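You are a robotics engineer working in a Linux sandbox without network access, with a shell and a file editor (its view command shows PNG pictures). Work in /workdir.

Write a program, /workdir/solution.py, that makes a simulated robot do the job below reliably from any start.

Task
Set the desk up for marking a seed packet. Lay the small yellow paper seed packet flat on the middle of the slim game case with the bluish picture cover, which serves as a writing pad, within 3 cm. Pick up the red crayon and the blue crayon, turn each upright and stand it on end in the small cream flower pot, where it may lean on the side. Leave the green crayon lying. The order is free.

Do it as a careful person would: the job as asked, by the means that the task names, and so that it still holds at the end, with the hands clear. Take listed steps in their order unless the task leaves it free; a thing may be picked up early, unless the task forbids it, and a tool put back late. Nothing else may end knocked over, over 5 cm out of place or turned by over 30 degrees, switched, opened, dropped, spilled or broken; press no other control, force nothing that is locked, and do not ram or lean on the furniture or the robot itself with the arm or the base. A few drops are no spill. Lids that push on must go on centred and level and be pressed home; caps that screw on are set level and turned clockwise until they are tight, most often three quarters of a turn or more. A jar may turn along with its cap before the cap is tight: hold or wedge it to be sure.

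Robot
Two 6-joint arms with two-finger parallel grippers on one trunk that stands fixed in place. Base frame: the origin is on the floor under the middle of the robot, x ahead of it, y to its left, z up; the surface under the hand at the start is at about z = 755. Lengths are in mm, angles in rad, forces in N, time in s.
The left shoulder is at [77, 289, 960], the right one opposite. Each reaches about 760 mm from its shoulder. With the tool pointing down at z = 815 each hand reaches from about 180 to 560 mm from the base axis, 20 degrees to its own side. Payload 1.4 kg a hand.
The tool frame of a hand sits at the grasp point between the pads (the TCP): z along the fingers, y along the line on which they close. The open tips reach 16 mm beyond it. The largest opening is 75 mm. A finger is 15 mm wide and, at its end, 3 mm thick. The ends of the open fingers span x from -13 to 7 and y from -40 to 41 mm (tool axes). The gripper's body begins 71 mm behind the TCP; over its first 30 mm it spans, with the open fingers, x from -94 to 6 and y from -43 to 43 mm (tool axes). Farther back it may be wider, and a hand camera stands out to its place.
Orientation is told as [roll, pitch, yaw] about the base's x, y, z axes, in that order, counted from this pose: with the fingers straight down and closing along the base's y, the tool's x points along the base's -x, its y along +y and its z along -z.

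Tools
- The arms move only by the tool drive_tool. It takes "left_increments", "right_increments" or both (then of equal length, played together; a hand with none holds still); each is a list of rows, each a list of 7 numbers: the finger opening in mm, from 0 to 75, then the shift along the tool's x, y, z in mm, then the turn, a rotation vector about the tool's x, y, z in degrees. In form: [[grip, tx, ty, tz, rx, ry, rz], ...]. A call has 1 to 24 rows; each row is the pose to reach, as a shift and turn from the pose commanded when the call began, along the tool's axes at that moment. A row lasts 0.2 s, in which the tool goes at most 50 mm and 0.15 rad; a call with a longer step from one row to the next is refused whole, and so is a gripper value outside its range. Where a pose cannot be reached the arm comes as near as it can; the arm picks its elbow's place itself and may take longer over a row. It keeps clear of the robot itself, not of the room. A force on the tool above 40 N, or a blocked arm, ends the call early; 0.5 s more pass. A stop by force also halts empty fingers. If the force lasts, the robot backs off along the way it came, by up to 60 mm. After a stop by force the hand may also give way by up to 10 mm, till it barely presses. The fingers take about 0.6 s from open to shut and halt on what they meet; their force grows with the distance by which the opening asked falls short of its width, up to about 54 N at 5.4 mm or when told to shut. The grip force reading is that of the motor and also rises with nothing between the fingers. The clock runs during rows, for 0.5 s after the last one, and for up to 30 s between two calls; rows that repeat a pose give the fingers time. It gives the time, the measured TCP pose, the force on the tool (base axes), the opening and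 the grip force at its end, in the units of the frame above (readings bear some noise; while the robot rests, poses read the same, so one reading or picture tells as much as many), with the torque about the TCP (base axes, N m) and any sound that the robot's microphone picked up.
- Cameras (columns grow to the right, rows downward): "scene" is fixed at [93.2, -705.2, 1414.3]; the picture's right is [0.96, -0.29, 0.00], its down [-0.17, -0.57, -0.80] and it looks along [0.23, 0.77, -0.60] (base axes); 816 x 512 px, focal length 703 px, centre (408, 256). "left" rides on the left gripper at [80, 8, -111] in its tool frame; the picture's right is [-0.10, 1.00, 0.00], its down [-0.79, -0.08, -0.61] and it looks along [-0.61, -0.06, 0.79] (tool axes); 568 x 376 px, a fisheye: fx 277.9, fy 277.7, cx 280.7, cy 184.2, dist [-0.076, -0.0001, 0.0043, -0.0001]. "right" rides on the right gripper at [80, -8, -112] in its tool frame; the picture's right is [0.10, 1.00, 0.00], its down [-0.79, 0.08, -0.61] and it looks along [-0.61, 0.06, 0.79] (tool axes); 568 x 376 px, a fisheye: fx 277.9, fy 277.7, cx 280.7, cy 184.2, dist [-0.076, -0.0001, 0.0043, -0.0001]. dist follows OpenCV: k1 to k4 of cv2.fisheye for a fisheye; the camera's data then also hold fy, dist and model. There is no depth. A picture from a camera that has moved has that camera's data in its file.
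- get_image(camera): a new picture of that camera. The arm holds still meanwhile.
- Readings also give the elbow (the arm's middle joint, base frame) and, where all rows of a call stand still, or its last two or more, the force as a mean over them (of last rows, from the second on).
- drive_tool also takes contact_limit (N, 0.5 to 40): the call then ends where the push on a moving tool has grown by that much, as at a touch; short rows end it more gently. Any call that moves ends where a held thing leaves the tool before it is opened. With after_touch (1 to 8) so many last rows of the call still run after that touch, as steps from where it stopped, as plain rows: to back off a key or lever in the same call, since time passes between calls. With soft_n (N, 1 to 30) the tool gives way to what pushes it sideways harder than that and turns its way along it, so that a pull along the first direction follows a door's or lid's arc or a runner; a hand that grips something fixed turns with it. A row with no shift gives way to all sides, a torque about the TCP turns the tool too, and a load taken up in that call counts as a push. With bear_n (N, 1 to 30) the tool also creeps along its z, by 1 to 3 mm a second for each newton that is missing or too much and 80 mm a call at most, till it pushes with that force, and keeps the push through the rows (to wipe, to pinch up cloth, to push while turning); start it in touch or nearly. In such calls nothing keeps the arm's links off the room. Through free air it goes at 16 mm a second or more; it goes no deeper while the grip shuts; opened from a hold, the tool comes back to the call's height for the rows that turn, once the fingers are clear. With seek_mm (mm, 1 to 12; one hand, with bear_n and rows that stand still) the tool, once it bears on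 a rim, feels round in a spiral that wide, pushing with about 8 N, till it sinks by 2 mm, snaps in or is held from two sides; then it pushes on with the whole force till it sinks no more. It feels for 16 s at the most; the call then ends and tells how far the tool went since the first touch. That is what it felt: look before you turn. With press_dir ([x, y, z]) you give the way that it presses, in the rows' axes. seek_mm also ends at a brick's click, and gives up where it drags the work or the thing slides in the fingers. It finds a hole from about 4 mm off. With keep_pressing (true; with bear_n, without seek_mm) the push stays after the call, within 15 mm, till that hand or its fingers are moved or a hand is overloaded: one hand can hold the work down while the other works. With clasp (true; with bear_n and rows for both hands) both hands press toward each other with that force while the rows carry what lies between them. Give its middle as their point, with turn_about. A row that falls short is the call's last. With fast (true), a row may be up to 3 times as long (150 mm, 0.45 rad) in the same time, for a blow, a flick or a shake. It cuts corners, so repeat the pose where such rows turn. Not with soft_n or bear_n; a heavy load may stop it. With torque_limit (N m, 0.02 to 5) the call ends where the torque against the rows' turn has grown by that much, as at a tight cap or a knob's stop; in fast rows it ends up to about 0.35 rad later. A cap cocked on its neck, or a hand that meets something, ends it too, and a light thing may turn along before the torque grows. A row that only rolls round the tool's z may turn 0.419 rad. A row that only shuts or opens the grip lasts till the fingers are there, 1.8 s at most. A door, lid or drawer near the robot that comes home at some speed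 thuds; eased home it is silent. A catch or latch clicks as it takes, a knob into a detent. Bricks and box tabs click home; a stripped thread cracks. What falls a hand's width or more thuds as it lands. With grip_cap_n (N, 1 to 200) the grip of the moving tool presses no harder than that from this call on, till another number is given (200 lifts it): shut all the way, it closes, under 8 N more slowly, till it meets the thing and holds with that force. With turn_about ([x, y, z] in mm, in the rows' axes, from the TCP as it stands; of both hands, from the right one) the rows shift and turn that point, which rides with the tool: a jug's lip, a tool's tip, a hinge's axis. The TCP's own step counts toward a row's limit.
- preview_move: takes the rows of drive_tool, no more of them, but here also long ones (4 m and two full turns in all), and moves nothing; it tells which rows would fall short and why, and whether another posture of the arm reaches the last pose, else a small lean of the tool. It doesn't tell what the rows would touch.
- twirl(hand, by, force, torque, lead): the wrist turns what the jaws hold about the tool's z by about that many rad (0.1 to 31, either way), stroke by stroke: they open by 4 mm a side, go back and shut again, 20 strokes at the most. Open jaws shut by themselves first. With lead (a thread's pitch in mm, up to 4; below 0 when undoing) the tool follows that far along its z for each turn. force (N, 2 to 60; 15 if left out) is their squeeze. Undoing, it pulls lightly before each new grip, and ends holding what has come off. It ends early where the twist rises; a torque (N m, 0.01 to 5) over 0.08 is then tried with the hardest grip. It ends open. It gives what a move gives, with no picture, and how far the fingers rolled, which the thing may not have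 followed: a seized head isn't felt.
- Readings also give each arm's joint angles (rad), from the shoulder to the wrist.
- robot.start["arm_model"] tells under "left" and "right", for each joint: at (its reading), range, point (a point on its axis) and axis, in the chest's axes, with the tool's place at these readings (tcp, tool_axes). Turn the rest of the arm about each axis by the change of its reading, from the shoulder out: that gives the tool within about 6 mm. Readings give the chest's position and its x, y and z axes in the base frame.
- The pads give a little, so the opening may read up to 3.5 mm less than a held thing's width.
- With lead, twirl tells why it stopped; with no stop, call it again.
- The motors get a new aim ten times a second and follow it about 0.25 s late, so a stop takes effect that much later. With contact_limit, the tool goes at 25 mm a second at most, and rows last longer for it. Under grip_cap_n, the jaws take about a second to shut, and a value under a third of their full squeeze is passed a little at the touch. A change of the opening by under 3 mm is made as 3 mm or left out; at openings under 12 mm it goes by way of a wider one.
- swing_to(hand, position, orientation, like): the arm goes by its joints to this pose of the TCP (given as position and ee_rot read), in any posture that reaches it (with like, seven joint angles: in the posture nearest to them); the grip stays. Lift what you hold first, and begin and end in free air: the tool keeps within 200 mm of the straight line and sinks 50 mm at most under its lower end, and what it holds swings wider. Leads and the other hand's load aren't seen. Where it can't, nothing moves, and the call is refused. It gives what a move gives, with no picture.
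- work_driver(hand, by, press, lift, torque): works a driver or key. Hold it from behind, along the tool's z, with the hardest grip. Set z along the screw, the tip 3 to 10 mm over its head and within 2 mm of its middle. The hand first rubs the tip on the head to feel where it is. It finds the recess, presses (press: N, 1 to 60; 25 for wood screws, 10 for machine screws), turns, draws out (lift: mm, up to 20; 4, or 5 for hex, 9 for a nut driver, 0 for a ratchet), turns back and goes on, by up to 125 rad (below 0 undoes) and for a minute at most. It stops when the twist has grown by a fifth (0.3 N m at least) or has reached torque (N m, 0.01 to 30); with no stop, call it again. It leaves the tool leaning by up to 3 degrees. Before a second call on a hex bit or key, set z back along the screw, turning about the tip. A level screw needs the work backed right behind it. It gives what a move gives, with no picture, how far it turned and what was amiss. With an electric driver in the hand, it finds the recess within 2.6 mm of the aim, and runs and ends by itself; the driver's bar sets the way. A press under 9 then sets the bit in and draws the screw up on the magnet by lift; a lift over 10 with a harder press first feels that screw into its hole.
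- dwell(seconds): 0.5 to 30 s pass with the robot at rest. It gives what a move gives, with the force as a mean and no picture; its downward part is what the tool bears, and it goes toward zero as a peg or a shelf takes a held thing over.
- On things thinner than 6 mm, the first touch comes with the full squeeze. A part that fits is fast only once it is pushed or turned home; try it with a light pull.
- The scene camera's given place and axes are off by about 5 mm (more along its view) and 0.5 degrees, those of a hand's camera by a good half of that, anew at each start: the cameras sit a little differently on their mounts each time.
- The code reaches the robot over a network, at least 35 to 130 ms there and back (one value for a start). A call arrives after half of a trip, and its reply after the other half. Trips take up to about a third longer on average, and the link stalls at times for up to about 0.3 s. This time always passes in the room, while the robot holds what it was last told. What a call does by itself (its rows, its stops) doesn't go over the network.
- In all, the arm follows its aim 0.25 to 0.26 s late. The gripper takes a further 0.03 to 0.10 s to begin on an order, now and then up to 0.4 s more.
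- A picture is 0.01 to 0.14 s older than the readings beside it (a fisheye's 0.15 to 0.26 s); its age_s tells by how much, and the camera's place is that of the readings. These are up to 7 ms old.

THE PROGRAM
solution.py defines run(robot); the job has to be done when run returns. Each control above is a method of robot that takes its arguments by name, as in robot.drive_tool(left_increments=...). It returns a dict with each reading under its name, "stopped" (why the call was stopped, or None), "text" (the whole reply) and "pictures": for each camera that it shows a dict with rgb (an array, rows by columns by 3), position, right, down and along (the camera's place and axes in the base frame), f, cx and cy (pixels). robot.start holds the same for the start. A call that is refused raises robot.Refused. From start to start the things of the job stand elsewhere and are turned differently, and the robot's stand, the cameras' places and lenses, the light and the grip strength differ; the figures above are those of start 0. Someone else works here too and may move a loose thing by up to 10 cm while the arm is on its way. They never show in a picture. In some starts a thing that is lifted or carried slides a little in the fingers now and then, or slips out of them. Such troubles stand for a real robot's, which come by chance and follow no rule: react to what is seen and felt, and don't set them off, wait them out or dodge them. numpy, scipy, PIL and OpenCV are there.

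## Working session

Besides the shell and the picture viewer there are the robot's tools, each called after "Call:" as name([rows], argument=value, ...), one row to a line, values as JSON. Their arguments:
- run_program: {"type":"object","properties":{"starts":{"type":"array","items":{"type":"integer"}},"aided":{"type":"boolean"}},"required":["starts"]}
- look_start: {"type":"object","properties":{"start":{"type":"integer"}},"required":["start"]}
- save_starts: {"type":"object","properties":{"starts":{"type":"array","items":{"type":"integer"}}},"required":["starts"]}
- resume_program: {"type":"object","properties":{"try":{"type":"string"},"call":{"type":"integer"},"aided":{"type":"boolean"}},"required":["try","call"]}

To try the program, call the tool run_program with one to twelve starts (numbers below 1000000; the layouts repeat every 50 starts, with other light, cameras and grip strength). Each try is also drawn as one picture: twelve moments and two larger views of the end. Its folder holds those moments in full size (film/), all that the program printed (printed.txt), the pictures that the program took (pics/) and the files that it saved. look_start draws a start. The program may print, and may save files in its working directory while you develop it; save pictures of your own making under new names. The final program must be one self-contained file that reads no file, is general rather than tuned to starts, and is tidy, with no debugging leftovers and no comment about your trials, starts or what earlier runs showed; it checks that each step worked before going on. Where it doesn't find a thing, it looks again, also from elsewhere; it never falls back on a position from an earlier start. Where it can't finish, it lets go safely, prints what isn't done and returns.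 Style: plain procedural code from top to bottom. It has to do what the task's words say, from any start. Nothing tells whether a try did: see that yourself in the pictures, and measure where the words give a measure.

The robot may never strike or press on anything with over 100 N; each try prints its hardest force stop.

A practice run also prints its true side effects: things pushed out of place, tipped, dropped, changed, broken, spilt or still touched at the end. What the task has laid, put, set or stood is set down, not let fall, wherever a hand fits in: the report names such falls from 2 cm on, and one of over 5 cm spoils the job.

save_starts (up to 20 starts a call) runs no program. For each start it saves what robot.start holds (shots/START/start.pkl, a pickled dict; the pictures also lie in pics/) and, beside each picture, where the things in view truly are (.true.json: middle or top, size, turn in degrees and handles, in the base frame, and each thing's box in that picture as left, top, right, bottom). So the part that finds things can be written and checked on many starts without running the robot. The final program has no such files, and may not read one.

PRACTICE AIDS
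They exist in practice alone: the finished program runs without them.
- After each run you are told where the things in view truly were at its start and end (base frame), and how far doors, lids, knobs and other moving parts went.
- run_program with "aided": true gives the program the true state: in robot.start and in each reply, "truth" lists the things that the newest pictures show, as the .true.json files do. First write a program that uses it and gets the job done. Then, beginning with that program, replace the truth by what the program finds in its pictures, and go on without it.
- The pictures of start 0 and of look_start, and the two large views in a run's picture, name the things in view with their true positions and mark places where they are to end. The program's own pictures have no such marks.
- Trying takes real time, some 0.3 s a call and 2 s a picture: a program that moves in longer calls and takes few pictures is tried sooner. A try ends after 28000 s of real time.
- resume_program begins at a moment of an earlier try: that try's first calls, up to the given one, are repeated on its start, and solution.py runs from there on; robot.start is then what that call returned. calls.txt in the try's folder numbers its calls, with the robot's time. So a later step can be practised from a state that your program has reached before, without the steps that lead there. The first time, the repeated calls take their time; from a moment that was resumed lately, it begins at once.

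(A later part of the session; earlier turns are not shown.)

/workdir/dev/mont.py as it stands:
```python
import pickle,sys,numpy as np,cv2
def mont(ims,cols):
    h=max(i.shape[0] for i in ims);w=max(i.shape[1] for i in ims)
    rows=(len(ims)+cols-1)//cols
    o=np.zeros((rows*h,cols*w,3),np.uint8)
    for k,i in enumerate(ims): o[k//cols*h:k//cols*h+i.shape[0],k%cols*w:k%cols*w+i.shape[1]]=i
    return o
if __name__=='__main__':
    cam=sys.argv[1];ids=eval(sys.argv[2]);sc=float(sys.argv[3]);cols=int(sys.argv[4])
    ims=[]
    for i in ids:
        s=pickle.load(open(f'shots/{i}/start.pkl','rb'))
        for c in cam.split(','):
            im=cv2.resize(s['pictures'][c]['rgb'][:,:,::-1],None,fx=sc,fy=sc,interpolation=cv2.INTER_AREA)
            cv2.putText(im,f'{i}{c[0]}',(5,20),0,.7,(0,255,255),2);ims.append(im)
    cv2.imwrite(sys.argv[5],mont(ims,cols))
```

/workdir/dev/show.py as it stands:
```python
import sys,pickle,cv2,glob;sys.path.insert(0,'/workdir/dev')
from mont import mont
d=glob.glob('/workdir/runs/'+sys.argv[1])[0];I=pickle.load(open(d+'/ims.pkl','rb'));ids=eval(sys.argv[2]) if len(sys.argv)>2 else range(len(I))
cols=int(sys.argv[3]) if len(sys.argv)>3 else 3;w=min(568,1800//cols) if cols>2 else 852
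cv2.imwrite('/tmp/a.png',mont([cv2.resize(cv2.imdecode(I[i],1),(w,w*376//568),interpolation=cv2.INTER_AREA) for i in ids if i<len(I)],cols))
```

```bash
cd /workdir && cat > dev/ev.sh <<'EOF'
# usage: ev.sh run pattern width -> events with pictures after the first injected drop
awk '/DEV inject/{on=1} on' runs/$1/log.txt | grep -E "DEV|STOP|SOUND|TRUTH ${2:-seed}|\[pic|slide_out n|EXC" | sed 's/np\.float64//g; s/np\.//g; s/  */ /g; s/ \(pot\|red\|blu\|gre\)[0-9.]*X*//g; s/ \[[-0-9. ]*\]$//' | cut -c1-${3:-110} | awk '/\[pic/{sub(/ \[pic /,"["); printf " %s;",$0; next}{printf "\n%s",$0}END{print ""}'
EOF
sh dev/ev.sh 021_start98; echo; sh dev/ev.sh 021_start91
```

```text
DEV inject drop packet outside 5 [7] s pac0.35X cas0.82 cost 1 ;
 TRUTH seed packet (439.0, 1.0, 770.0) -39.0 19 [8] l pac0.86^20 cas0.50 cost 6 {'packet'};
DEV plan packet left True 0.7
DEV slide 2.0 slope 20
#24 t47 l travel<come_over<slide_out n24 [379.7 29.8 845.7] h-13 t5 l5.4 o4.3 g0.1 F[-7.0, 6.3, -0.6] 
#25 t50 l travel<come_over<slide_out n13 [440.6 17.8 831.1] h59 t1 l-0.3 o4.3 g0.1 F[-10.3, 6.4, -0.2]  [9] l pac0.99^20 cas0.62 cost 9;
#27 t51 l approach<slide_out n2 [435.3 19.3 805.1] h61 t0 l-0.1 o4.3 g0.1 F[-0.2, -0.3, -0.8]  [10] l pac0.96^20 cas0.59 cost 3;
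#29 t52 l approach<slide_out n1 [435.8 17.2 800.3] h61 t-0 l-1.1 o4.3 g0.0 F[1.0, -1.7, -1.7] 
#30 t53 l approach<slide_out n1 [438.9 15.2 800.2] h61 t-1 l-2.0 o4.3 g0.0 F[5.1, -3.2, 0.9] 
#31 t55 l touch_down<touch_down<slide_out n8 [441. 13.3 786.5] h61 t-1 l-3.1 o4.3 g0.0 F[-2.8, 1.0, 2.5] 
DEV slide above 0.9 
#32 t58 l slide_out n13 [444.4 58.3 768.1] h60 t-5 l-6.0 o4.3 g0.1 F[3.3, -5.9, 4.8] 
#33 t60 l rise<slide_out n6 [436.3 78.8 807. ] h61 t-2 l-1.3 o4.3 g0.0 F[0.4, -0.8, -1.6] 
#34 t62 l rise<slide_out n4 [444.2 62.6 830. ] h60 t-4 l-5.4 o4.3 g0.0 F[0.5, -0.9, -1.0]  [11] l pac0.93 cas0.59 cost 5 {'packet'};
 TRUTH seed packet (468.0, 52.0, 757.0) -28.0 180
DEV plan packet right True 0.6 [12] r pac1.09 cas0.65 cost 18; [13] r pac1.10 cas0.65 cost 6;
DEV touch above 2.0 aside 0.9 [14] r cas0.62 cost 3;
 TRUTH seed packet (467.0, 54.0, 777.0) -28.0 179 [15] s cas0.90 cost 2 ; [16] s cas0.82 cost 2 ;
 TRUTH seed packet (516.0, -79.0, 794.0) -44.0 179 [17] r cas0.59 cost 4; [18] r cas0.59 cost 1;
 TRUTH seed packet (518.0, -77.0, 789.0) -45.0 179
DEV lay above 0.1  [19] r pac1.07 cas0.67 cost 14;
 TRUTH seed packet (521.0, -78.0, 771.0) -45.0 180 [20] r pac1.04 cas0.81 cost 1;
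DEV result packet ok 3
DEV plan packet right True 0.1 [21] r pac1.07 cas0.63 cost 1; [22] r pac1.08 cas0.60 cost 2;
DEV touch above 2.1 aside -0.2 [23] r cas0.56 cost 9;
 TRUTH seed packet (523.0, -78.0, 791.0) -45.0 180
DEV inject drop packet outside 10 [24] s pac0.55X cas0.36 cost 1 ;
 TRUTH seed packet (495.0, -154.0, 769.0) 130.0 163 [25] r pac1.08^17 cas0.52 cost 3 {'packet'};
DEV plan packet right True 2.1
DEV slide 3.8 slope 17
#84 t131 r travel<come_over<slide_out n20 [ 495.4 -161.9 840.8] h59 t1 l-0.3 o3.3 g0.0 F[1.6, 0.1, 1.9]  [26] r pac0.80^15 cas0.50 cost 4;
#86 t133 r approach<slide_out n3 [ 492.3 -159.4 812.5] h60 t-1 l-2.1 o3.3 g0.1 F[3.5, 0.7, 1.8]  [27] r pac0.63X cas0.49 cost 1;
#88 t134 r approach<slide_out n2 [ 491.1 -159.2 799.8] h60 t-1 l-2.1 o3.3 g0.1 F[-9.7, -4.9, 0.9] 
#89 t135 r approach<slide_out n1 [ 490.6 -159.5 792.4] h60 t-2 l-1.8 o3.3 g0.1 F[1.5, 0.4, 1.7] 
#90 t137 r touch_down<touch_down<slide_out n8 [ 492.8 -158.5 788.4] h60 t-1 l-2.1 o3.3 g0.3 F[-4.0, -1.3, 4.4]
DEV slide above 4.6 
#91 t140 r slide_out n13 [ 471.5 -206.9 771.9] h61 t1 l-2.4 o3.6 g0.7 F[6.4, 5.8, 3.4] 
#92 t142 r rise<slide_out n6 [ 461.1 -221.2 812.6] h60 t-3 l-1.0 o3.3 g0.1 F[2.4, 0.7, -1.8] 
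#93 t143 r rise<slide_out n3 [ 472.3 -210. 830. ] h61 t0 l-2.6 o3.3 g0.2 F[1.2, -0.1, -2.1]  [28] r pac0.68X cas0.37 cost 1;
 TRUTH seed packet (484.0, -168.0, 766.0) 143.0 167 [29] s cas0.45 cost 0 ; [30] r pac0.93^14 cas0.61 cost 2 {'packet'};
DEV plan packet right True 4.0
DEV slide 2.8 slope 14
#98 t151 r travel<come_over<slide_out n14 [ 481.2 -172.2 840. ] h46 t1 l-0.8 o3.3 g0.1 F[-5.2, -1.2, -0.2]  [31] r pac0.94^10 cas0.53 cost 4;
#100 t153 r approach<slide_out n3 [ 482. -172. 808.9] h45 t-3 l-0.4 o3.3 g0.2 F[-3.3, -1.4, 0.5]  [32] r pac0.86X cas0.42 cost 2;
#102 t154 r approach<slide_out n2 [ 480.1 -175.2 798.1] h45 t-4 l-1.2 o3.3 g0.2 F[0.9, -0.6, 1.6] 
#103 t155 r approach<slide_out n1 [ 481.7 -173.8 790.9] h45 t-4 l-1.4 o3.3 g0.0 F[5.4, 2.7, 0.9] 
#104 t157 r touch_down<touch_down<slide_out n8 [ 481.7 -173.8 784.1] h45 t-4 l-1.4 o3.3 g0.2 F[1.1, -0.6, 4.1]
DEV slide above 3.1 
#105 t160 r slide_out n13 [ 465.6 -210.1 770.4] h45 t1 l-0.4 o3.6 g1.7 F[2.9, 6.8, 8.2] 
#106 t162 r rise<slide_out n5 [ 450. -232.1 803.8] h45 t-5 l-0.3 o3.3 g0.1 F[0.0, -0.6, -1.2] 
#107 t163 r rise<slide_out n4 [ 466.5 -214.4 824. ] h46 t-0 l-0.7 o3.3 g0.1 F[2.9, 0.0, -1.9]  [33] r pac0.60X cost 2;
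 TRUTH seed packet (481.0, -174.0, 765.0) 146.0 168 [34] s pac0.52X cas0.45 cost 0 ; [35] r pac0.77 cas0.68 cost 10 {'packet'};
DEV plan packet right True 5.4
DEV slide 2.5 slope 0
#112 t170 r travel<come_over<slide_out n8 [ 479.9 -165.7 834. ] h61 t1 l-1.4 o3.3 g0.0 F[-2.4, -0.7, 1.8]  [36] r pac0.96^11 cas0.56 cost 4;
#114 t172 r approach<slide_out n3 [ 474.5 -175.5 798.9] h60 t9 l6.4 o3.3 g0.1 F[4.9, 1.6, -0.6]  [37] r pac0.69X cas0.46 cost 2;
#116 t173 r approach<slide_out n1 [ 478.2 -174.7 799.8] h61 t10 l5.2 o3.3 g0.1 F[4.8, 2.0, -0.6] 
#117 t174 r approach<slide_out n1 [ 480.1 -173.5 796. ] h61 t10 l4.6 o3.3 g0.0 F[3.1, 1.4, 0.4] 
#118 t176 r touch_down<touch_down<slide_out n8 [ 482.2 -172.8 784.1] h61 t11 l4.0 o3.3 g0.2 F[0.3, 0.7, 1.2] 
DEV slide above 1.3 
#119 t179 r slide_out n13 [ 467.1 -221.5 771.7] h62 t14 l3.3 o3.3 g0.0 F[5.2, 3.2, 3.6] 
#120 t181 r rise<slide_out n6 [ 452.5 -232.8 811.3] h61 t10 l5.4 o3.3 g0.0 F[-0.6, 0.0, -3.2] 
#121 t182 r rise<slide_out n3 [ 467.5 -225.8 828.9] h62 t13 l3.1 o3.3 g0.1 F[-0.6, 0.4, -1.4]  [38] r pac0.87 cas0.51 cost 5 {'packet'};
DEV plan packet right True 1.2 [39] r pac1.08 cas0.60 cost 3; [40] r pac1.09 cas0.54 cost 4;
DEV touch above 1.1 aside 0.3 [41] r cas0.55 cost 1;
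 TRUTH seed packet (478.0, -183.0, 780.0) 147.0 180 [42] s cas0.45 cost 2 ; [43] s cas0.52 cost 0 ;
 TRUTH seed packet (527.0, -81.0, 804.0) 179.0 178 [44] r cas0.53 cost 4; [45] r cas0.55 cost 1;
 TRUTH seed packet (521.0, -80.0, 791.0) -179.0 180
DEV lay above -1.5  [46] r pac1.06 cas0.58 cost 2 {'case'}; [47] r pac1.01 cas0.73 cost 12;
DEV result packet ok 5
DEV plan packet right True 0.2 [48] r pac1.06 cas0.58 cost 5; [49] r pac1.06 cas0.55 cost 3;
DEV touch above 0.8 aside -0.3 [50] r cas0.56 cost 2;
 TRUTH seed packet (520.0, -77.0, 788.0) -179.0 179
DEV inject drop packet outside 18 [51] s pac1.05^15 cas0.84 cost 2 {'packet'} ;
 TRUTH seed packet (417.0, -9.0, 768.0) -145.0 166
DEV plan packet right True 3.1
DEV slide 2.4 slope 15
#168 t244 l travel<come_over<slide_out n17 [402.8 -1.6 832.7] h45 t-1 l-0.2 o4.3 g0.0 F[-5.6, 3.7, -0.4]  [52] l pac0.81^13 cas0.74 cost 9;
#170 t245 l approach<slide_out n2 [407.9 -4.6 813. ] h46 t2 l4.2 o4.3 g0.1 F[-1.4, 1.1, 0.7]  [53] l pac0.79^13 cas0.73 cost 3;
#172 t246 l approach<slide_out n2 [407.5 -4.9 800.9] h46 t2 l4.4 o4.3 g0.0 F[0.0, 0.4, 1.6] 
#173 t247 l approach<slide_out n1 [405.5 -4.7 794.4] h46 t2 l4.5 o4.3 g0.0 F[-3.6, 3.9, 2.2] 
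#174 t250 l touch_down<touch_down<slide_out n8 [405.8 -4.9 784.4] h46 t2 l4.4 o4.3 g0.1 F[-1.1, 2.3, 5.3] 
DEV slide above 1.1 
#175 t253 l slide_out n13 [355.5 -29.1 771.8] h48 t3 l3.2 o4.6 g0.5 F[7.8, -3.4, 1.4] 
#176 t255 l rise<slide_out n6 [340.5 -25.1 812.2] h47 t3 l6.7 o4.3 g0.1 F[0.4, -0.2, -2.3] 
#177 t256 l rise<slide_out n3 [352.1 -32.3 829.7] h47 t3 l3.2 o4.3 g0.0 F[0.5, -1.5, -1.8]  [54] l pac0.59X cas0.57 cost 4;
 TRUTH seed packet (406.0, -13.0, 766.0) -145.0 168 [55] s pac0.99^13 cas0.85 cost 5 {'packet'} ;
DEV plan packet right True 1.1
DEV slide 2.4 slope 13
#180 t258 l travel<come_over<slide_out n4 [398.7 -8.3 838.1] h31 t1 l-1.2 o4.3 g0.0 F[-6.1, 3.0, -0.2]  [56] l pac0.87^11 cas0.62 cost 2;
#182 t260 l approach<slide_out n3 [393.8 -7.5 811.5] h30 t-2 l0.8 o4.3 g0.0 F[-7.0, 6.4, 1.3]  [57] l pac0.75^12 cas0.56 cost 1;
#184 t261 l approach<slide_out n2 [397.5 -8.1 801.6] h30 t-2 l0.4 o4.3 g0.2 F[-1.5, 0.1, 0.4] 
#185 t262 l approach<slide_out n1 [394.3 -5.6 791.5] h30 t-2 l0.7 o4.3 g0.2 F[-3.3, 1.5, 1.8] 
#186 t264 l touch_down<touch_down<slide_out n8 [395.5 -6.6 783.4] h30 t-2 l0.4 o4.3 g0.0 F[1.1, -1.2, 4.0] 
DEV slide above 1.4 
#187 t268 l slide_out n13 [338.5 -32.8 769.8] h30 t-1 l-0.0 o4.3 g0.1 F[3.3, -1.3, 3.7] 
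#188 t269 l rise<slide_out n6 [328. -27. 810.3] h30 t-2 l2.6 o4.3 g0.0 F[1.3, -0.2, -2.9] 
#189 t271 l rise<slide_out n3 [337.5 -34.7 829.9] h30 t-1 l-0.2 o4.3 g0.1 F[2.3, -1.5, -1.4]  [58] l cas0.50 cost 17;
 TRUTH seed packet (393.0, -23.0, 765.0) -151.0 170 [59] s pac1.01^11 cas0.88 cost 20 {'packet'} ;
DEV plan packet right True 0.1
DEV slide 0.8 slope 11
#192 t273 l travel<come_over<slide_out n4 [382.3 -19.8 836.2] h15 t1 l-1.3 o4.3 g0.1 F[-4.4, 2.2, -0.8]  [60] l pac0.83^11 cas0.49 cost 6;
#194 t275 l approach<slide_out n3 [381.1 -16.8 814.3] h14 t0 l-0.9 o4.3 g0.1 F[0.7, -1.6, 1.1]  [61] l pac0.77^11 cas0.47 cost 3;
#196 t276 l approach<slide_out n2 [380.4 -12.8 797.9] h14 t1 l-0.3 o4.3 g0.1 F[2.4, -2.2, 1.9] 
#197 t277 l approach<slide_out n1 [378.4 -12. 787.4] h14 t0 l0.9 o4.3 g0.0 F[-7.2, 6.5, 1.2] 
#198 t279 l touch_down<touch_down<slide_out n8 [381.2 -14.4 781.6] h14 t1 l0.3 o4.3 g0.0 F[-0.5, -0.4, 2.9] 
DEV slide above -0.5 
#199 t282 l slide_out n13 [335.5 -21.4 774.4] h15 t4 l-3.0 o4.3 g0.0 F[6.6, -0.7, 7.5] 
#200 t284 l rise<slide_out n5 [313.2 -8.9 801.7] h14 t1 l2.0 o4.3 g0.0 F[-0.2, -0.2, -1.7] 
#201 t285 l rise<slide_out n4 [330.4 -22.8 827.4] h15 t3 l-2.6 o4.3 g0.0 F[0.2, 0.2, -1.1]  [62] l pac0.70X cas0.40 cost 3; [63] s pac1.09 cas0.93 cost 10 {'packet'} ;
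DEV plan packet right True 0.0 [64] r pac1.09 cas0.50 cost 6; [65] r pac1.10 cas0.45 cost 7;
DEV touch above 0.8 aside -0.4 [66] r cas0.42 cost 11;
 TRUTH seed packet (368.0, -28.0, 780.0) -150.0 180 [67] s cas0.92 cost 1 ; [68] s cas0.69 cost 1 ;
 TRUTH seed packet (523.0, -74.0, 808.0) 106.0 178 [69] r cas0.75 cost 0; [70] r cas0.71 cost 0;
 TRUTH seed packet (520.0, -76.0, 790.0) 105.0 180
DEV lay above -1.0  [71] r pac1.08 cas0.76 cost 4; [72] r pac0.88 cas0.75 cost 7;
DEV result packet ok 5


DEV inject drop packet outside 9 [11] s pac0.99^16 cas0.96 cost 6 {'packet'} ;
 TRUTH seed packet (310.0, -162.0, 768.0) 73.0 20
DEV plan packet right True 3.0
DEV slide 4.5 slope 16
#29 t40 r travel<come_over<slide_out n6 [ 298.7 -155.3 831.6] h61 t-0 l-0.6 o4.1 g0.0 F[3.3, 2.0, -0.1]  [12] r pac0.84^18 cost 1;
#31 t41 r approach<slide_out n2 [ 295. -154.9 811.6] h59 t2 l-1.7 o4.1 g0.1 F[3.4, 1.0, 0.3]  [13] r pac0.78^21 cost 0;
#33 t42 r approach<slide_out n1 [ 298. -154.6 806. ] h59 t3 l-2.7 o4.1 g0.0 F[-0.4, -0.8, 1.5] 
#34 t43 r approach<slide_out n2 [ 294.1 -156.5 792.3] h59 t1 l-2.2 o4.1 g0.1 F[0.2, -0.9, 2.2] 
#35 t46 r touch_down<touch_down<slide_out n8 [ 295.3 -155.7 787.6] h59 t2 l-2.3 o4.1 g0.1 F[0.1, -0.3, 4.3] 
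DEV slide above 3.9 
#36 t48 r slide_out n9 [ 250.2 -160.2 772.6] h60 t0 l-3.1 o4.1 g0.1 F[3.3, 1.6, 0.9] 
#37 t50 r rise<slide_out n6 [ 246.2 -162.8 825.1] h60 t-0 l-2.7 o4.1 g0.0 F[-0.5, -1.0, -2.0]  [14] r pac0.75^15 cost 0 {'packet'};
 TRUTH seed packet (301.0, -160.0, 766.0) 80.0 17
DEV plan packet right True 4.4
DEV slide 2.8 slope 15
#39 t53 r travel<come_over<slide_out n4 [ 287.4 -147.5 829.8] h75 t1 l-0.4 o4.1 g0.1 F[-2.4, -1.8, 1.5]  [15] r pac0.92^14 cas0.65 cost 4;
#41 t54 r approach<slide_out n2 [ 287.7 -152.9 811.6] h75 t1 l1.3 o4.1 g0.1 F[-0.1, 1.7, 1.6]  [16] r pac0.82^15 cas0.32 cost 16;
#43 t55 r approach<slide_out n2 [ 287.7 -153.5 797. ] h75 t1 l1.6 o4.1 g0.0 F[0.6, 0.6, 1.7] 
#44 t56 r approach<slide_out n1 [ 287.4 -154.9 790.8] h75 t1 l1.6 o4.1 g0.1 F[2.6, 2.8, 0.4] 
#45 t58 r touch_down<touch_down<slide_out n8 [ 287.2 -153.9 786.4] h75 t1 l1.6 o4.1 g0.0 F[-1.0, -0.3, 4.1] 
DEV slide above 5.7 
#46 t61 r slide_out n9 [ 249.7 -156.4 773.8] h75 t1 l0.3 o4.1 g0.0 F[5.2, 1.2, 2.1] 
#47 t62 r rise<slide_out n5 [ 241.1 -160.8 820. ] h75 t0 l2.1 o4.1 g0.0 F[0.5, 0.7, -1.7]  [17] r pac0.83 cas0.40 cost 22 {'packet'};
 TRUTH seed packet (294.0, -159.0, 757.0) 85.0 0
DEV plan packet right True 6.0
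DEV slide 2.3 slope 0
#49 t65 r travel<come_over<slide_out n3 [ 287.8 -148.9 825.3] h75 t1 l0.1 o4.1 g0.1 F[-3.1, -1.7, -0.5]  [18] r pac0.95 cas0.72 cost 23;
#51 t66 r approach<slide_out n2 [ 290.9 -150.4 806.2] h75 t1 l0.0 o4.1 g0.0 F[-2.6, -1.0, 1.8]  [19] r pac0.77 cas0.34 cost 14;
#53 t68 r approach<slide_out n2 [ 288.1 -153.6 792.1] h75 t-0 l-0.2 o4.1 g0.1 F[-0.1, 1.5, 3.4] 
#54 t69 r approach<slide_out n1 [ 287.9 -154.6 784.6] h75 t-0 l-0.0 o4.1 g0.1 F[-1.0, 0.6, 3.1] 
#55 t71 r touch_down<touch_down<slide_out n8 [ 287.4 -154.2 778. ] h75 t-0 l-0.0 o4.1 g0.1 F[-1.7, -1.4, 3.3] 
DEV slide above 2.0 
#56 t73 r slide_out n9 [ 272.4 -149.6 777.3] h76 t1 l-6.5 o3.7 g0.0 F[3.6, -0.2, 8.3] 
#57 t75 r rise<slide_out n5 [ 245.4 -159.8 806.2] h76 t-2 l0.1 o4.1 g0.0 F[0.8, -0.3, -2.7] 
#58 t76 r rise<slide_out n4 [ 269.8 -148.4 821.5] h76 t1 l-5.3 o4.1 g0.1 F[0.0, 0.3, -1.8]  [20] r pac0.93 cas0.69 cost 5 {'packet'};
 TRUTH seed packet (278.0, -158.0, 757.0) 85.0 0
DEV plan packet right True 0.1 [21] r pac1.10 cas0.64 cost 8; [22] r pac1.10 cas0.50 cost 5;
DEV touch above 3.6 aside 0.5 [23] r cas0.50 cost 12;
 TRUTH seed packet (273.0, -163.0, 770.0) 85.0 1 [24] s cas0.92 cost 7 ; [25] s cas0.96 cost 0 ;
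 TRUTH seed packet (424.0, -111.0, 801.0) 90.0 2 [26] r cas0.83 cost 2; [27] r cas0.91 cost 1;
 TRUTH seed packet (420.0, -115.0, 791.0) 90.0 1
DEV lay above 0.5  [28] r pac1.08 cas0.92 cost 9;
 TRUTH seed packet (419.0, -119.0, 771.0) 89.0 0 [29] r pac1.07 cas1.05 cost 22 {'blue'};
DEV result packet ok 6
DEV plan packet right True 0.0 [30] r pac1.08 cas0.92 cost 3; [31] r pac1.08 cas0.91 cost 2;
DEV touch above 3.5 aside -0.8 [32] r cas0.91 cost 5;
 TRUTH seed packet (420.0, -118.0, 796.0) 89.0 1
DEV inject drop packet outside 6 [33] s pac1.04^16 cas0.96 cost 11 {'case', 'packet'} ;
 TRUTH seed packet (411.0, -35.0, 768.0) -38.0 15
DEV plan packet right True 4.5
DEV slide 3.6 slope 16
#104 t138 l travel<come_over<slide_out n20 [408. -23.3 837.7] h-135 t0 l1.3 o3.7 g0.1 F[-3.4, 3.8, 1.4]  [34] l pac0.72^10 cas0.40 cost 17;
#106 t140 l approach<slide_out n2 [404. -19.4 806.7] h-138 t-6 l-2.2 o3.7 g0.1 F[-3.7, 5.2, 0.3]  [35] l pac0.64X cas0.31X cost 7;
#108 t141 l approach<slide_out n1 [407. -24. 796.5] h-138 t-6 l-1.2 o3.7 g0.0 F[3.2, -4.3, 0.2] 
#109 t142 l approach<slide_out n1 [406.1 -24.3 793.7] h-139 t-6 l-1.3 o3.7 g0.0 F[0.3, -0.4, 1.7] 
#110 t144 l touch_down<touch_down<slide_out n8 [406.7 -24.6 786. ] h-139 t-6 l-1.2 o3.7 g0.0 F[0.9, -2.5, 4.3]
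DEV slide above 4.5 
#111 t147 l slide_out n13 [394.7 22.6 772.2] h-139 t-7 l3.1 o3.7 g0.1 F[2.6, -5.3, 4.0] 
#112 t149 l rise<slide_out n5 [380.1 44.1 804.5] h-139 t-7 l-3.3 o3.7 g0.0 F[0.9, -1.3, -1.6] 
#113 t150 l rise<slide_out n4 [394. 24.4 826.3] h-139 t-7 l2.9 o3.7 g0.1 F[2.3, -0.2, -0.7]  [36] l pac0.40X cost 3;
 TRUTH seed packet (411.0, -29.0, 766.0) -30.0 14 [37] s cas0.51 cost 7 ; [38] l pac0.68X cas0.64 cost 7; [39] r pac0.88^14 cas0.43 cost 12 {'packet'};
DEV plan packet right True 4.4
DEV slide 4.2 slope 14
#122 t172 l travel<come_over<slide_out n21 [406.7 -19.3 838.7] h-149 t0 l1.5 o3.7 g0.0 F[3.5, -3.9, 1.0]  [40] l pac0.57X cas0.46 cost 10; [41] s cas0.47 cost 4 ; [42] l pac0.67X cas0.66 cost 5; [43] r pac0.87^14 cas0.42 cost 5 {'packet'};
DEV plan packet right True 4.4
DEV slide 4.2 slope 14
#131 t193 l travel<come_over<slide_out n20 [407.9 -18.1 836.5] h-134 t1 l0.8 o3.7 g0.0 F[-0.6, 0.1, 2.6]  [44] l pac0.64X cas0.36X cost 3; [45] s cas0.49 cost 3 ; [46] l pac0.86^12 cas0.50 cost 4 {'packet'};
DEV plan packet right True 6.0
DEV slide 4.2 slope 12
#136 t199 l travel<come_over<slide_out n5 [407.2 -20.7 839. ] h-121 t-0 l1.7 o3.7 g0.1 F[-8.5, 8.4, -0.6]  [47] l pac0.68X cas0.39 cost 5; [48] s cas0.49 cost 2 ; [49] l pac0.88^12 cas0.48 cost 5 {'packet'};
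DEV plan packet right True 6.0
DEV slide 4.2 slope 12
#142 t213 r travel<come_over<slide_out n19 [407.6 -15.2 832.8] h134 t0 l-0.8 o3.1 g0.1 F[-0.1, 0.1, 0.9]  [50] r pac0.78^13 cost 6;
#144 t214 r approach<slide_out n2 [403.5 -16.7 810.1] h136 t-2 l-0.6 o3.1 g0.0 F[0.9, 0.2, 2.0]  [51] r pac0.64 cost 27;
#146 t216 r rise<slide_out n3 [400.4 -22.4 812.4] h136 t-3 l1.4 o3.1 g0.1 F[0.3, 0.1, -1.1] 
#147 t217 r rise<slide_out n3 [406.2 -17.5 828.9] h136 t-3 l-0.3 o3.1 g0.0 F[1.2, 1.3, -2.5]  [52] r pac0.79^13 cost 2 {'packet'};
DEV plan packet right True 4.4
DEV slide 3.8 slope 13
#149 t220 r travel<come_over<slide_out n2 [402. -15.3 828.4] h136 t-0 l-0.1 o3.1 g0.1 F[0.9, 1.2, -1.0]  [53] r pac0.84^13 cost 2;
#151 t221 r approach<slide_out n2 [408.9 -15.6 822.8] h135 t-0 l-1.1 o3.1 g0.0 F[-3.5, -3.5, 0.6]  [54] r pac0.76^13 cost 2;
#153 t223 r approach<slide_out n3 [404.5 -17.8 799.6] h135 t-0 l0.3 o3.1 g0.2 F[-0.5, 0.4, 2.1] 
#154 t223 r approach<slide_out n1 [402.5 -20.2 789.6] h135 t-0 l1.2 o3.1 g0.0 F[-0.9, 0.3, 1.7] 
#155 t226 r touch_down<touch_down<slide_out n8 [403.8 -18.9 786.1] h135 t-0 l0.8 o3.1 g0.4 F[0.5, -0.3, 4.2] 
DEV slide above 3.6 
#156 t229 r slide_out n13 [384.6 30.1 773.3] h134 t-3 l1.3 o3.1 g0.1 F[-1.0, -7.1, 3.2] 
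#157 t230 r rise<slide_out n5 [375.6 35.7 803.5] h134 t-1 l2.5 o3.1 g0.1 F[0.0, 0.0, -1.5] 
#158 t232 r rise<slide_out n3 [383.1 34.9 829. ] h134 t-2 l1.1 o3.1 g0.1 F[-2.1, -2.8, -0.5]  [55] r pac0.78^12 cost 3 {'packet'};
 TRUTH seed packet (409.0, -21.0, 765.0) -27.0 13
DEV plan packet right True 4.1
DEV slide 3.8 slope 12
#161 t242 l travel<come_over<slide_out n19 [404.1 -13.7 837. ] h-105 t1 l1.0 o3.7 g0.0 F[0.7, -0.5, 0.7]  [56] l pac0.67X cas0.43 cost 2; [57] s cas0.60 cost 3 ; [58] l pac0.80^11 cas0.50 cost 5 {'packet'};
DEV result packet FAILED 8
DEV plan packet right True 4.1
DEV slide 3.5 slope 11
#167 t256 r travel<come_over<slide_out n17 [398.9 -9. 831.5] h105 t1 l-0.3 o3.1 g0.0 F[-3.8, -4.8, 0.2]  [59] r pac0.63 cas0.31 cost 30;
#169 t258 r approach<slide_out n3 [399.9 -11.5 794.9] h105 t10 l-2.1 o3.1 g0.2 F[6.6, 5.7, -2.6]  [60] r pac0.61X cas0.34 cost 9;
#171 t259 r approach<slide_out n1 [400.1 -13. 791.8] h106 t10 l-2.7 o3.1 g0.1 F[7.1, 6.4, -1.8] 
#172 t260 r approach<slide_out n1 [400.8 -10.8 787.4] h106 t11 l-3.3 o3.1 g0.0 F[1.0, 2.1, -0.6] 
#173 t262 r touch_down<touch_down<slide_out n8 [405.1 -7. 781.6] h106 t12 l-4.9 o3.1 g0.1 F[-0.8, -0.3, 3.0] 
DEV slide above 6.0 
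#174 t264 r slide_out n9 [378.5 22.4 772.6] h106 t12 l-5.8 o3.1 g0.0 F[-0.3, -1.1, 4.5] 
#175 t266 r rise<slide_out n5 [371.7 16.1 800.7] h106 t11 l-3.1 o3.1 g0.1 F[0.1, 0.1, -2.6] 
#176 t267 r rise<slide_out n3 [376.4 22.5 819.1] h106 t12 l-5.0 o3.1 g0.1 F[0.4, 0.0, -2.3]  [61] r cost 5;
 TRUTH seed packet (402.0, -21.0, 765.0) -16.0 18 [62] s pac1.02^19 cas0.98 cost 3 {'packet'} ;
DEV plan packet left True 2.6
DEV slide 2.7 slope 19
#179 t271 r travel<come_over<slide_out n6 [396. -6.6 838.6] h135 t0 l-1.7 o3.1 g0.0 F[-2.9, -3.3, 0.5]  [63] r pac0.81^17 cost 2;
#181 t273 r approach<slide_out n3 [399.3 -12. 811.1] h135 t0 l-2.7 o3.1 g0.0 F[-1.2, 0.4, 1.6]  [64] r pac0.57X cost 1;
#183 t274 r approach<slide_out n2 [398.2 -13.7 796.4] h135 t-0 l-2.5 o3.1 g0.2 F[2.1, 3.3, 0.5] 
#184 t275 r approach<slide_out n1 [395.3 -13.1 787.2] h135 t-0 l-1.8 o3.1 g0.0 F[1.2, 1.4, 0.0] 
#185 t277 r touch_down<touch_down<slide_out n8 [398.5 -11.2 782.3] h135 t-0 l-2.6 o3.1 g0.4 F[-1.1, -1.8, 3.1]
DEV slide above 2.3 
#186 t280 r slide_out n13 [381.4 35.7 773.6] h134 t-3 l-2.1 o3.1 g0.8 F[-3.0, -7.7, 4.5] 
#187 t282 r rise<slide_out n5 [369.4 43.2 802. ] h135 t-1 l-0.7 o3.1 g0.0 F[1.1, 0.2, -2.1] 
#188 t283 r rise<slide_out n3 [377.7 39.6 824.9] h134 t-2 l-1.9 o3.1 g0.0 F[0.0, 1.0, -1.5]  [65] r pac0.92 cost 1 {'packet'};
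 TRUTH seed packet (399.0, -8.0, 757.0) -14.0 0
DEV plan packet left True 1.5 [66] l pac1.08 cas0.64 cost 18; [67] l pac1.08 cas0.60 cost 12;
DEV touch above 1.4 aside -2.0 [68] l cas0.45X cost 4;
 TRUTH seed packet (396.0, -11.0, 778.0) -15.0 1
DEV inject drop packet outside 22 [69] s cas0.61 cost 7 ;
 TRUTH seed packet (322.0, -101.0, 768.0) -135.0 15 [70] l pac0.84^16 cas0.37 cost 3 {'packet'};
DEV plan packet right True 2.0
DEV slide 3.1 slope 16
#212 t329 r travel<come_over<slide_out n13 [304.9 -99.9 835. ] h45 t1 l0.5 o3.1 g0.1 F[0.7, 0.1, 0.4]  [71] r pac0.85^13 cas0.53 cost 15;
#214 t330 r approach<slide_out n3 [305.6 -99.9 812.6] h45 t-1 l1.8 o3.1 g0.2 F[-1.2, -0.2, 1.2]  [72] r pac0.75^14 cas0.42 cost 7;
#216 t332 r approach<slide_out n2 [307.7 -99.2 800.8] h46 t-1 l2.4 o3.1 g0.0 F[-3.8, -1.6, 2.5] 
#217 t333 r approach<slide_out n1 [ 304.3 -101.4 792. ] h46 t-1 l2.6 o3.1 g0.0 F[-0.2, 0.4, 1.4] 
#218 t335 r touch_down<touch_down<slide_out n8 [ 304.2 -101.5 789. ] h46 t-1 l2.6 o3.1 g0.0 F[-1.0, 1.0, 3.1] 
DEV slide above 5.7 
#219 t338 r slide_out n13 [265.6 -60.3 773.9] h46 t-1 l0.5 o3.4 g0.9 F[1.0, -3.8, 6.4] 
#220 t340 r rise<slide_out n5 [254.7 -60.2 816.2] h46 t-3 l2.5 o3.1 g0.1 F[2.2, -0.4, -2.5] 
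#221 t341 r rise<slide_out n3 [262.7 -58.8 827.6] h46 t-1 l1.3 o3.1 g0.1 F[-1.0, 0.5, -2.7]  [73] r pac1.07^10 cas0.66 cost 5 {'packet'};
 TRUTH seed packet (315.0, -96.0, 767.0) -129.0 14
DEV plan packet right True 4.2
DEV slide 6.0 slope 10
#223 t345 r travel<come_over<slide_out n6 [299.2 -92.2 829.5] h75 t0 l-0.2 o3.1 g0.1 F[1.8, 3.4, -0.7]  [74] r pac0.72^15 cas0.88 cost 21;
#225 t346 r approach<slide_out n2 [ 296.8 -101.3 811.6] h75 t2 l-4.7 o3.1 g0.2 F[3.5, 2.8, -0.7]  [75] r pac0.58X cas0.78 cost 4;
#227 t348 r approach<slide_out n2 [296.6 -94.7 806.1] h75 t2 l-5.3 o3.1 g0.0 F[0.3, -0.2, 2.5] 
#228 t349 r approach<slide_out n2 [292.7 -97.9 791.3] h75 t1 l-4.6 o3.1 g0.0 F[-3.9, -3.7, 2.2] 
#229 t351 r touch_down<touch_down<slide_out n8 [293.6 -97. 784.6] h75 t1 l-4.6 o3.1 g0.1 F[-0.9, -1.4, 3.3] 
DEV slide above 0.8 
#230 t354 r slide_out n13 [246.3 -94.1 772.4] h75 t3 l-9.8 o2.7 g0.0 F[2.9, -2.5, 5.0] 
#231 t356 r rise<slide_out n6 [ 227.8 -103.4 815.9] h75 t-0 l-4.8 o3.1 g0.0 F[0.0, 0.3, -2.6] 
#232 t357 r rise<slide_out n3 [243.9 -93. 830.2] h74 t3 l-9.1 o3.1 g0.1 F[1.1, 1.8, -2.2]  [76] r pac0.96^10 cas0.89 cost 2 {'packet'};
 TRUTH seed packet (306.0, -94.0, 766.0) -127.0 12
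DEV plan packet right True 1.7
DEV slide 3.7 slope 10
#234 t360 r travel<come_over<slide_out n3 [290.6 -90.8 831.4] h75 t1 l-1.4 o3.1 g0.1 F[-3.0, -1.9, 0.2]  [77] r pac0.74^13 cas0.86 cost 15;
#236 t361 r approach<slide_out n2 [289.8 -90.8 813.6] h75 t2 l-1.9 o3.1 g0.1 F[-0.2, 0.7, 1.3]  [78] r pac0.68X cas0.85 cost 6;
#238 t363 r approach<slide_out n2 [287.5 -94.4 797.7] h75 t2 l-2.2 o3.1 g0.1 F[-0.5, 0.5, 2.1] 
#239 t363 r approach<slide_out n1 [287.3 -94.5 791.9] h75 t2 l-2.2 o3.1 g0.1 F[0.6, 0.2, 1.5] 
#240 t366 r touch_down<touch_down<slide_out n8 [287.4 -94.4 783.5] h75 t2 l-2.2 o3.1 g0.1 F[-1.0, -0.2, 3.2] 
DEV slide above 1.0 
#241 t369 r slide_out n13 [239.2 -74.7 772.6] h75 t1 l-6.2 o2.7 g0.1 F[5.7, 0.4, 4.1] 
#242 t371 r rise<slide_out n5 [224. -76.8 815.6] h75 t0 l-2.1 o3.1 g0.1 F[0.1, -0.5, -1.8]  [79] r pac1.01^10 cas0.72 cost 10 {'packet'};
 TRUTH seed packet (301.0, -93.0, 765.0) -125.0 11
DEV plan packet right True 1.1
DEV slide 2.4 slope 10
#244 t373 r travel<come_over<slide_out n3 [284.5 -89. 830.9] h75 t1 l-0.4 o3.1 g0.1 F[-2.4, -2.8, -2.2]  [80] r pac0.79^12 cas0.86 cost 19;
#246 t374 r approach<slide_out n2 [284. -89.3 812.4] h75 t2 l-0.6 o3.1 g0.0 F[-0.7, 0.0, 2.7]  [81] r pac0.66X cas0.81 cost 6;
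#248 t376 r approach<slide_out n2 [283. -92.1 798.3] h75 t2 l-1.3 o3.1 g0.0 F[1.1, 0.0, 2.2] 
#249 t377 r approach<slide_out n1 [282.5 -92.4 790.4] h75 t2 l-1.3 o3.1 g0.0 F[2.0, 3.8, 0.6] 
#250 t379 r touch_down<touch_down<slide_out n8 [282.5 -92.4 784. ] h75 t3 l-1.4 o3.1 g0.1 F[0.3, 0.3, 3.7] 
DEV slide above 1.9 
#251 t382 r slide_out n13 [242.1 -58.6 773.1] h74 t0 l-4.2 o3.1 g0.1 F[1.2, -5.0, 4.6] 
#252 t384 r rise<slide_out n5 [233.5 -54. 812.9] h75 t1 l-1.4 o3.1 g0.0 F[1.0, -0.5, -2.4] 
#253 t385 r rise<slide_out n3 [239.9 -55.6 828.6] h75 t1 l-3.5 o3.1 g0.1 F[0.4, 0.7, -1.3]  [82] r pac1.03^11 cas0.70 cost 6 {'packet'};
 TRUTH seed packet (300.0, -92.0, 765.0) -125.0 11
DEV plan packet right True 1.0
DEV slide 2.0 slope 11
#255 t387 r travel<come_over<slide_out n3 [284.3 -91.8 832.2] h75 t1 l-1.0 o3.1 g0.1 F[-2.9, -4.8, -0.2]  [83] r pac0.71^12 cas0.86 cost 10;
#257 t389 r approach<slide_out n3 [284.4 -91.1 812.6] h75 t1 l-0.7 o3.1 g0.1 F[-1.5, -0.4, 2.5]  [84] r pac0.66X cas0.84 cost 6;
#259 t390 r approach<slide_out n2 [282. -92.4 798.6] h75 t0 l-0.7 o3.1 g0.1 F[-0.2, 0.6, 2.5] 
#260 t391 r approach<slide_out n1 [281.6 -92.8 789.1] h75 t0 l-0.6 o3.1 g0.1 F[-2.9, -2.2, 2.2] 
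#261 t393 r touch_down<touch_down<slide_out n8 [281.5 -92. 783.5] h75 t0 l-0.6 o3.1 g0.0 F[-0.2, -0.6, 2.6] 
DEV slide above 1.9 
#262 t396 r slide_out n9 [242.4 -78.1 772.8] h75 t-0 l-1.0 o3.1 g0.0 F[1.6, -0.6, 2.3] 
#263 t397 r rise<slide_out n5 [238.3 -82.5 818.3] h75 t-1 l-0.4 o3.1 g0.0 F[1.6, -0.2, -1.9]  [85] r pac0.95 cas0.84 cost 11 {'packet'};
 TRUTH seed packet (296.0, -90.0, 757.0) -125.0 0
DEV result packet FAILED 8
```

```bash
cd /workdir && python3 dev/show.py 021_start98 "[24,27,28,33,54,58]" 3 && cp /tmp/a.png /tmp/b.png && python3 dev/show.py 021_start91 "[35,36,37,40,56,61]" 3 && python3 -c "
import cv2,numpy as np
cv2.imwrite('/tmp/a.png',np.vstack([cv2.imread('/tmp/b.png'),cv2.imread('/tmp/a.png')]))"
```

```text
(no output)
```

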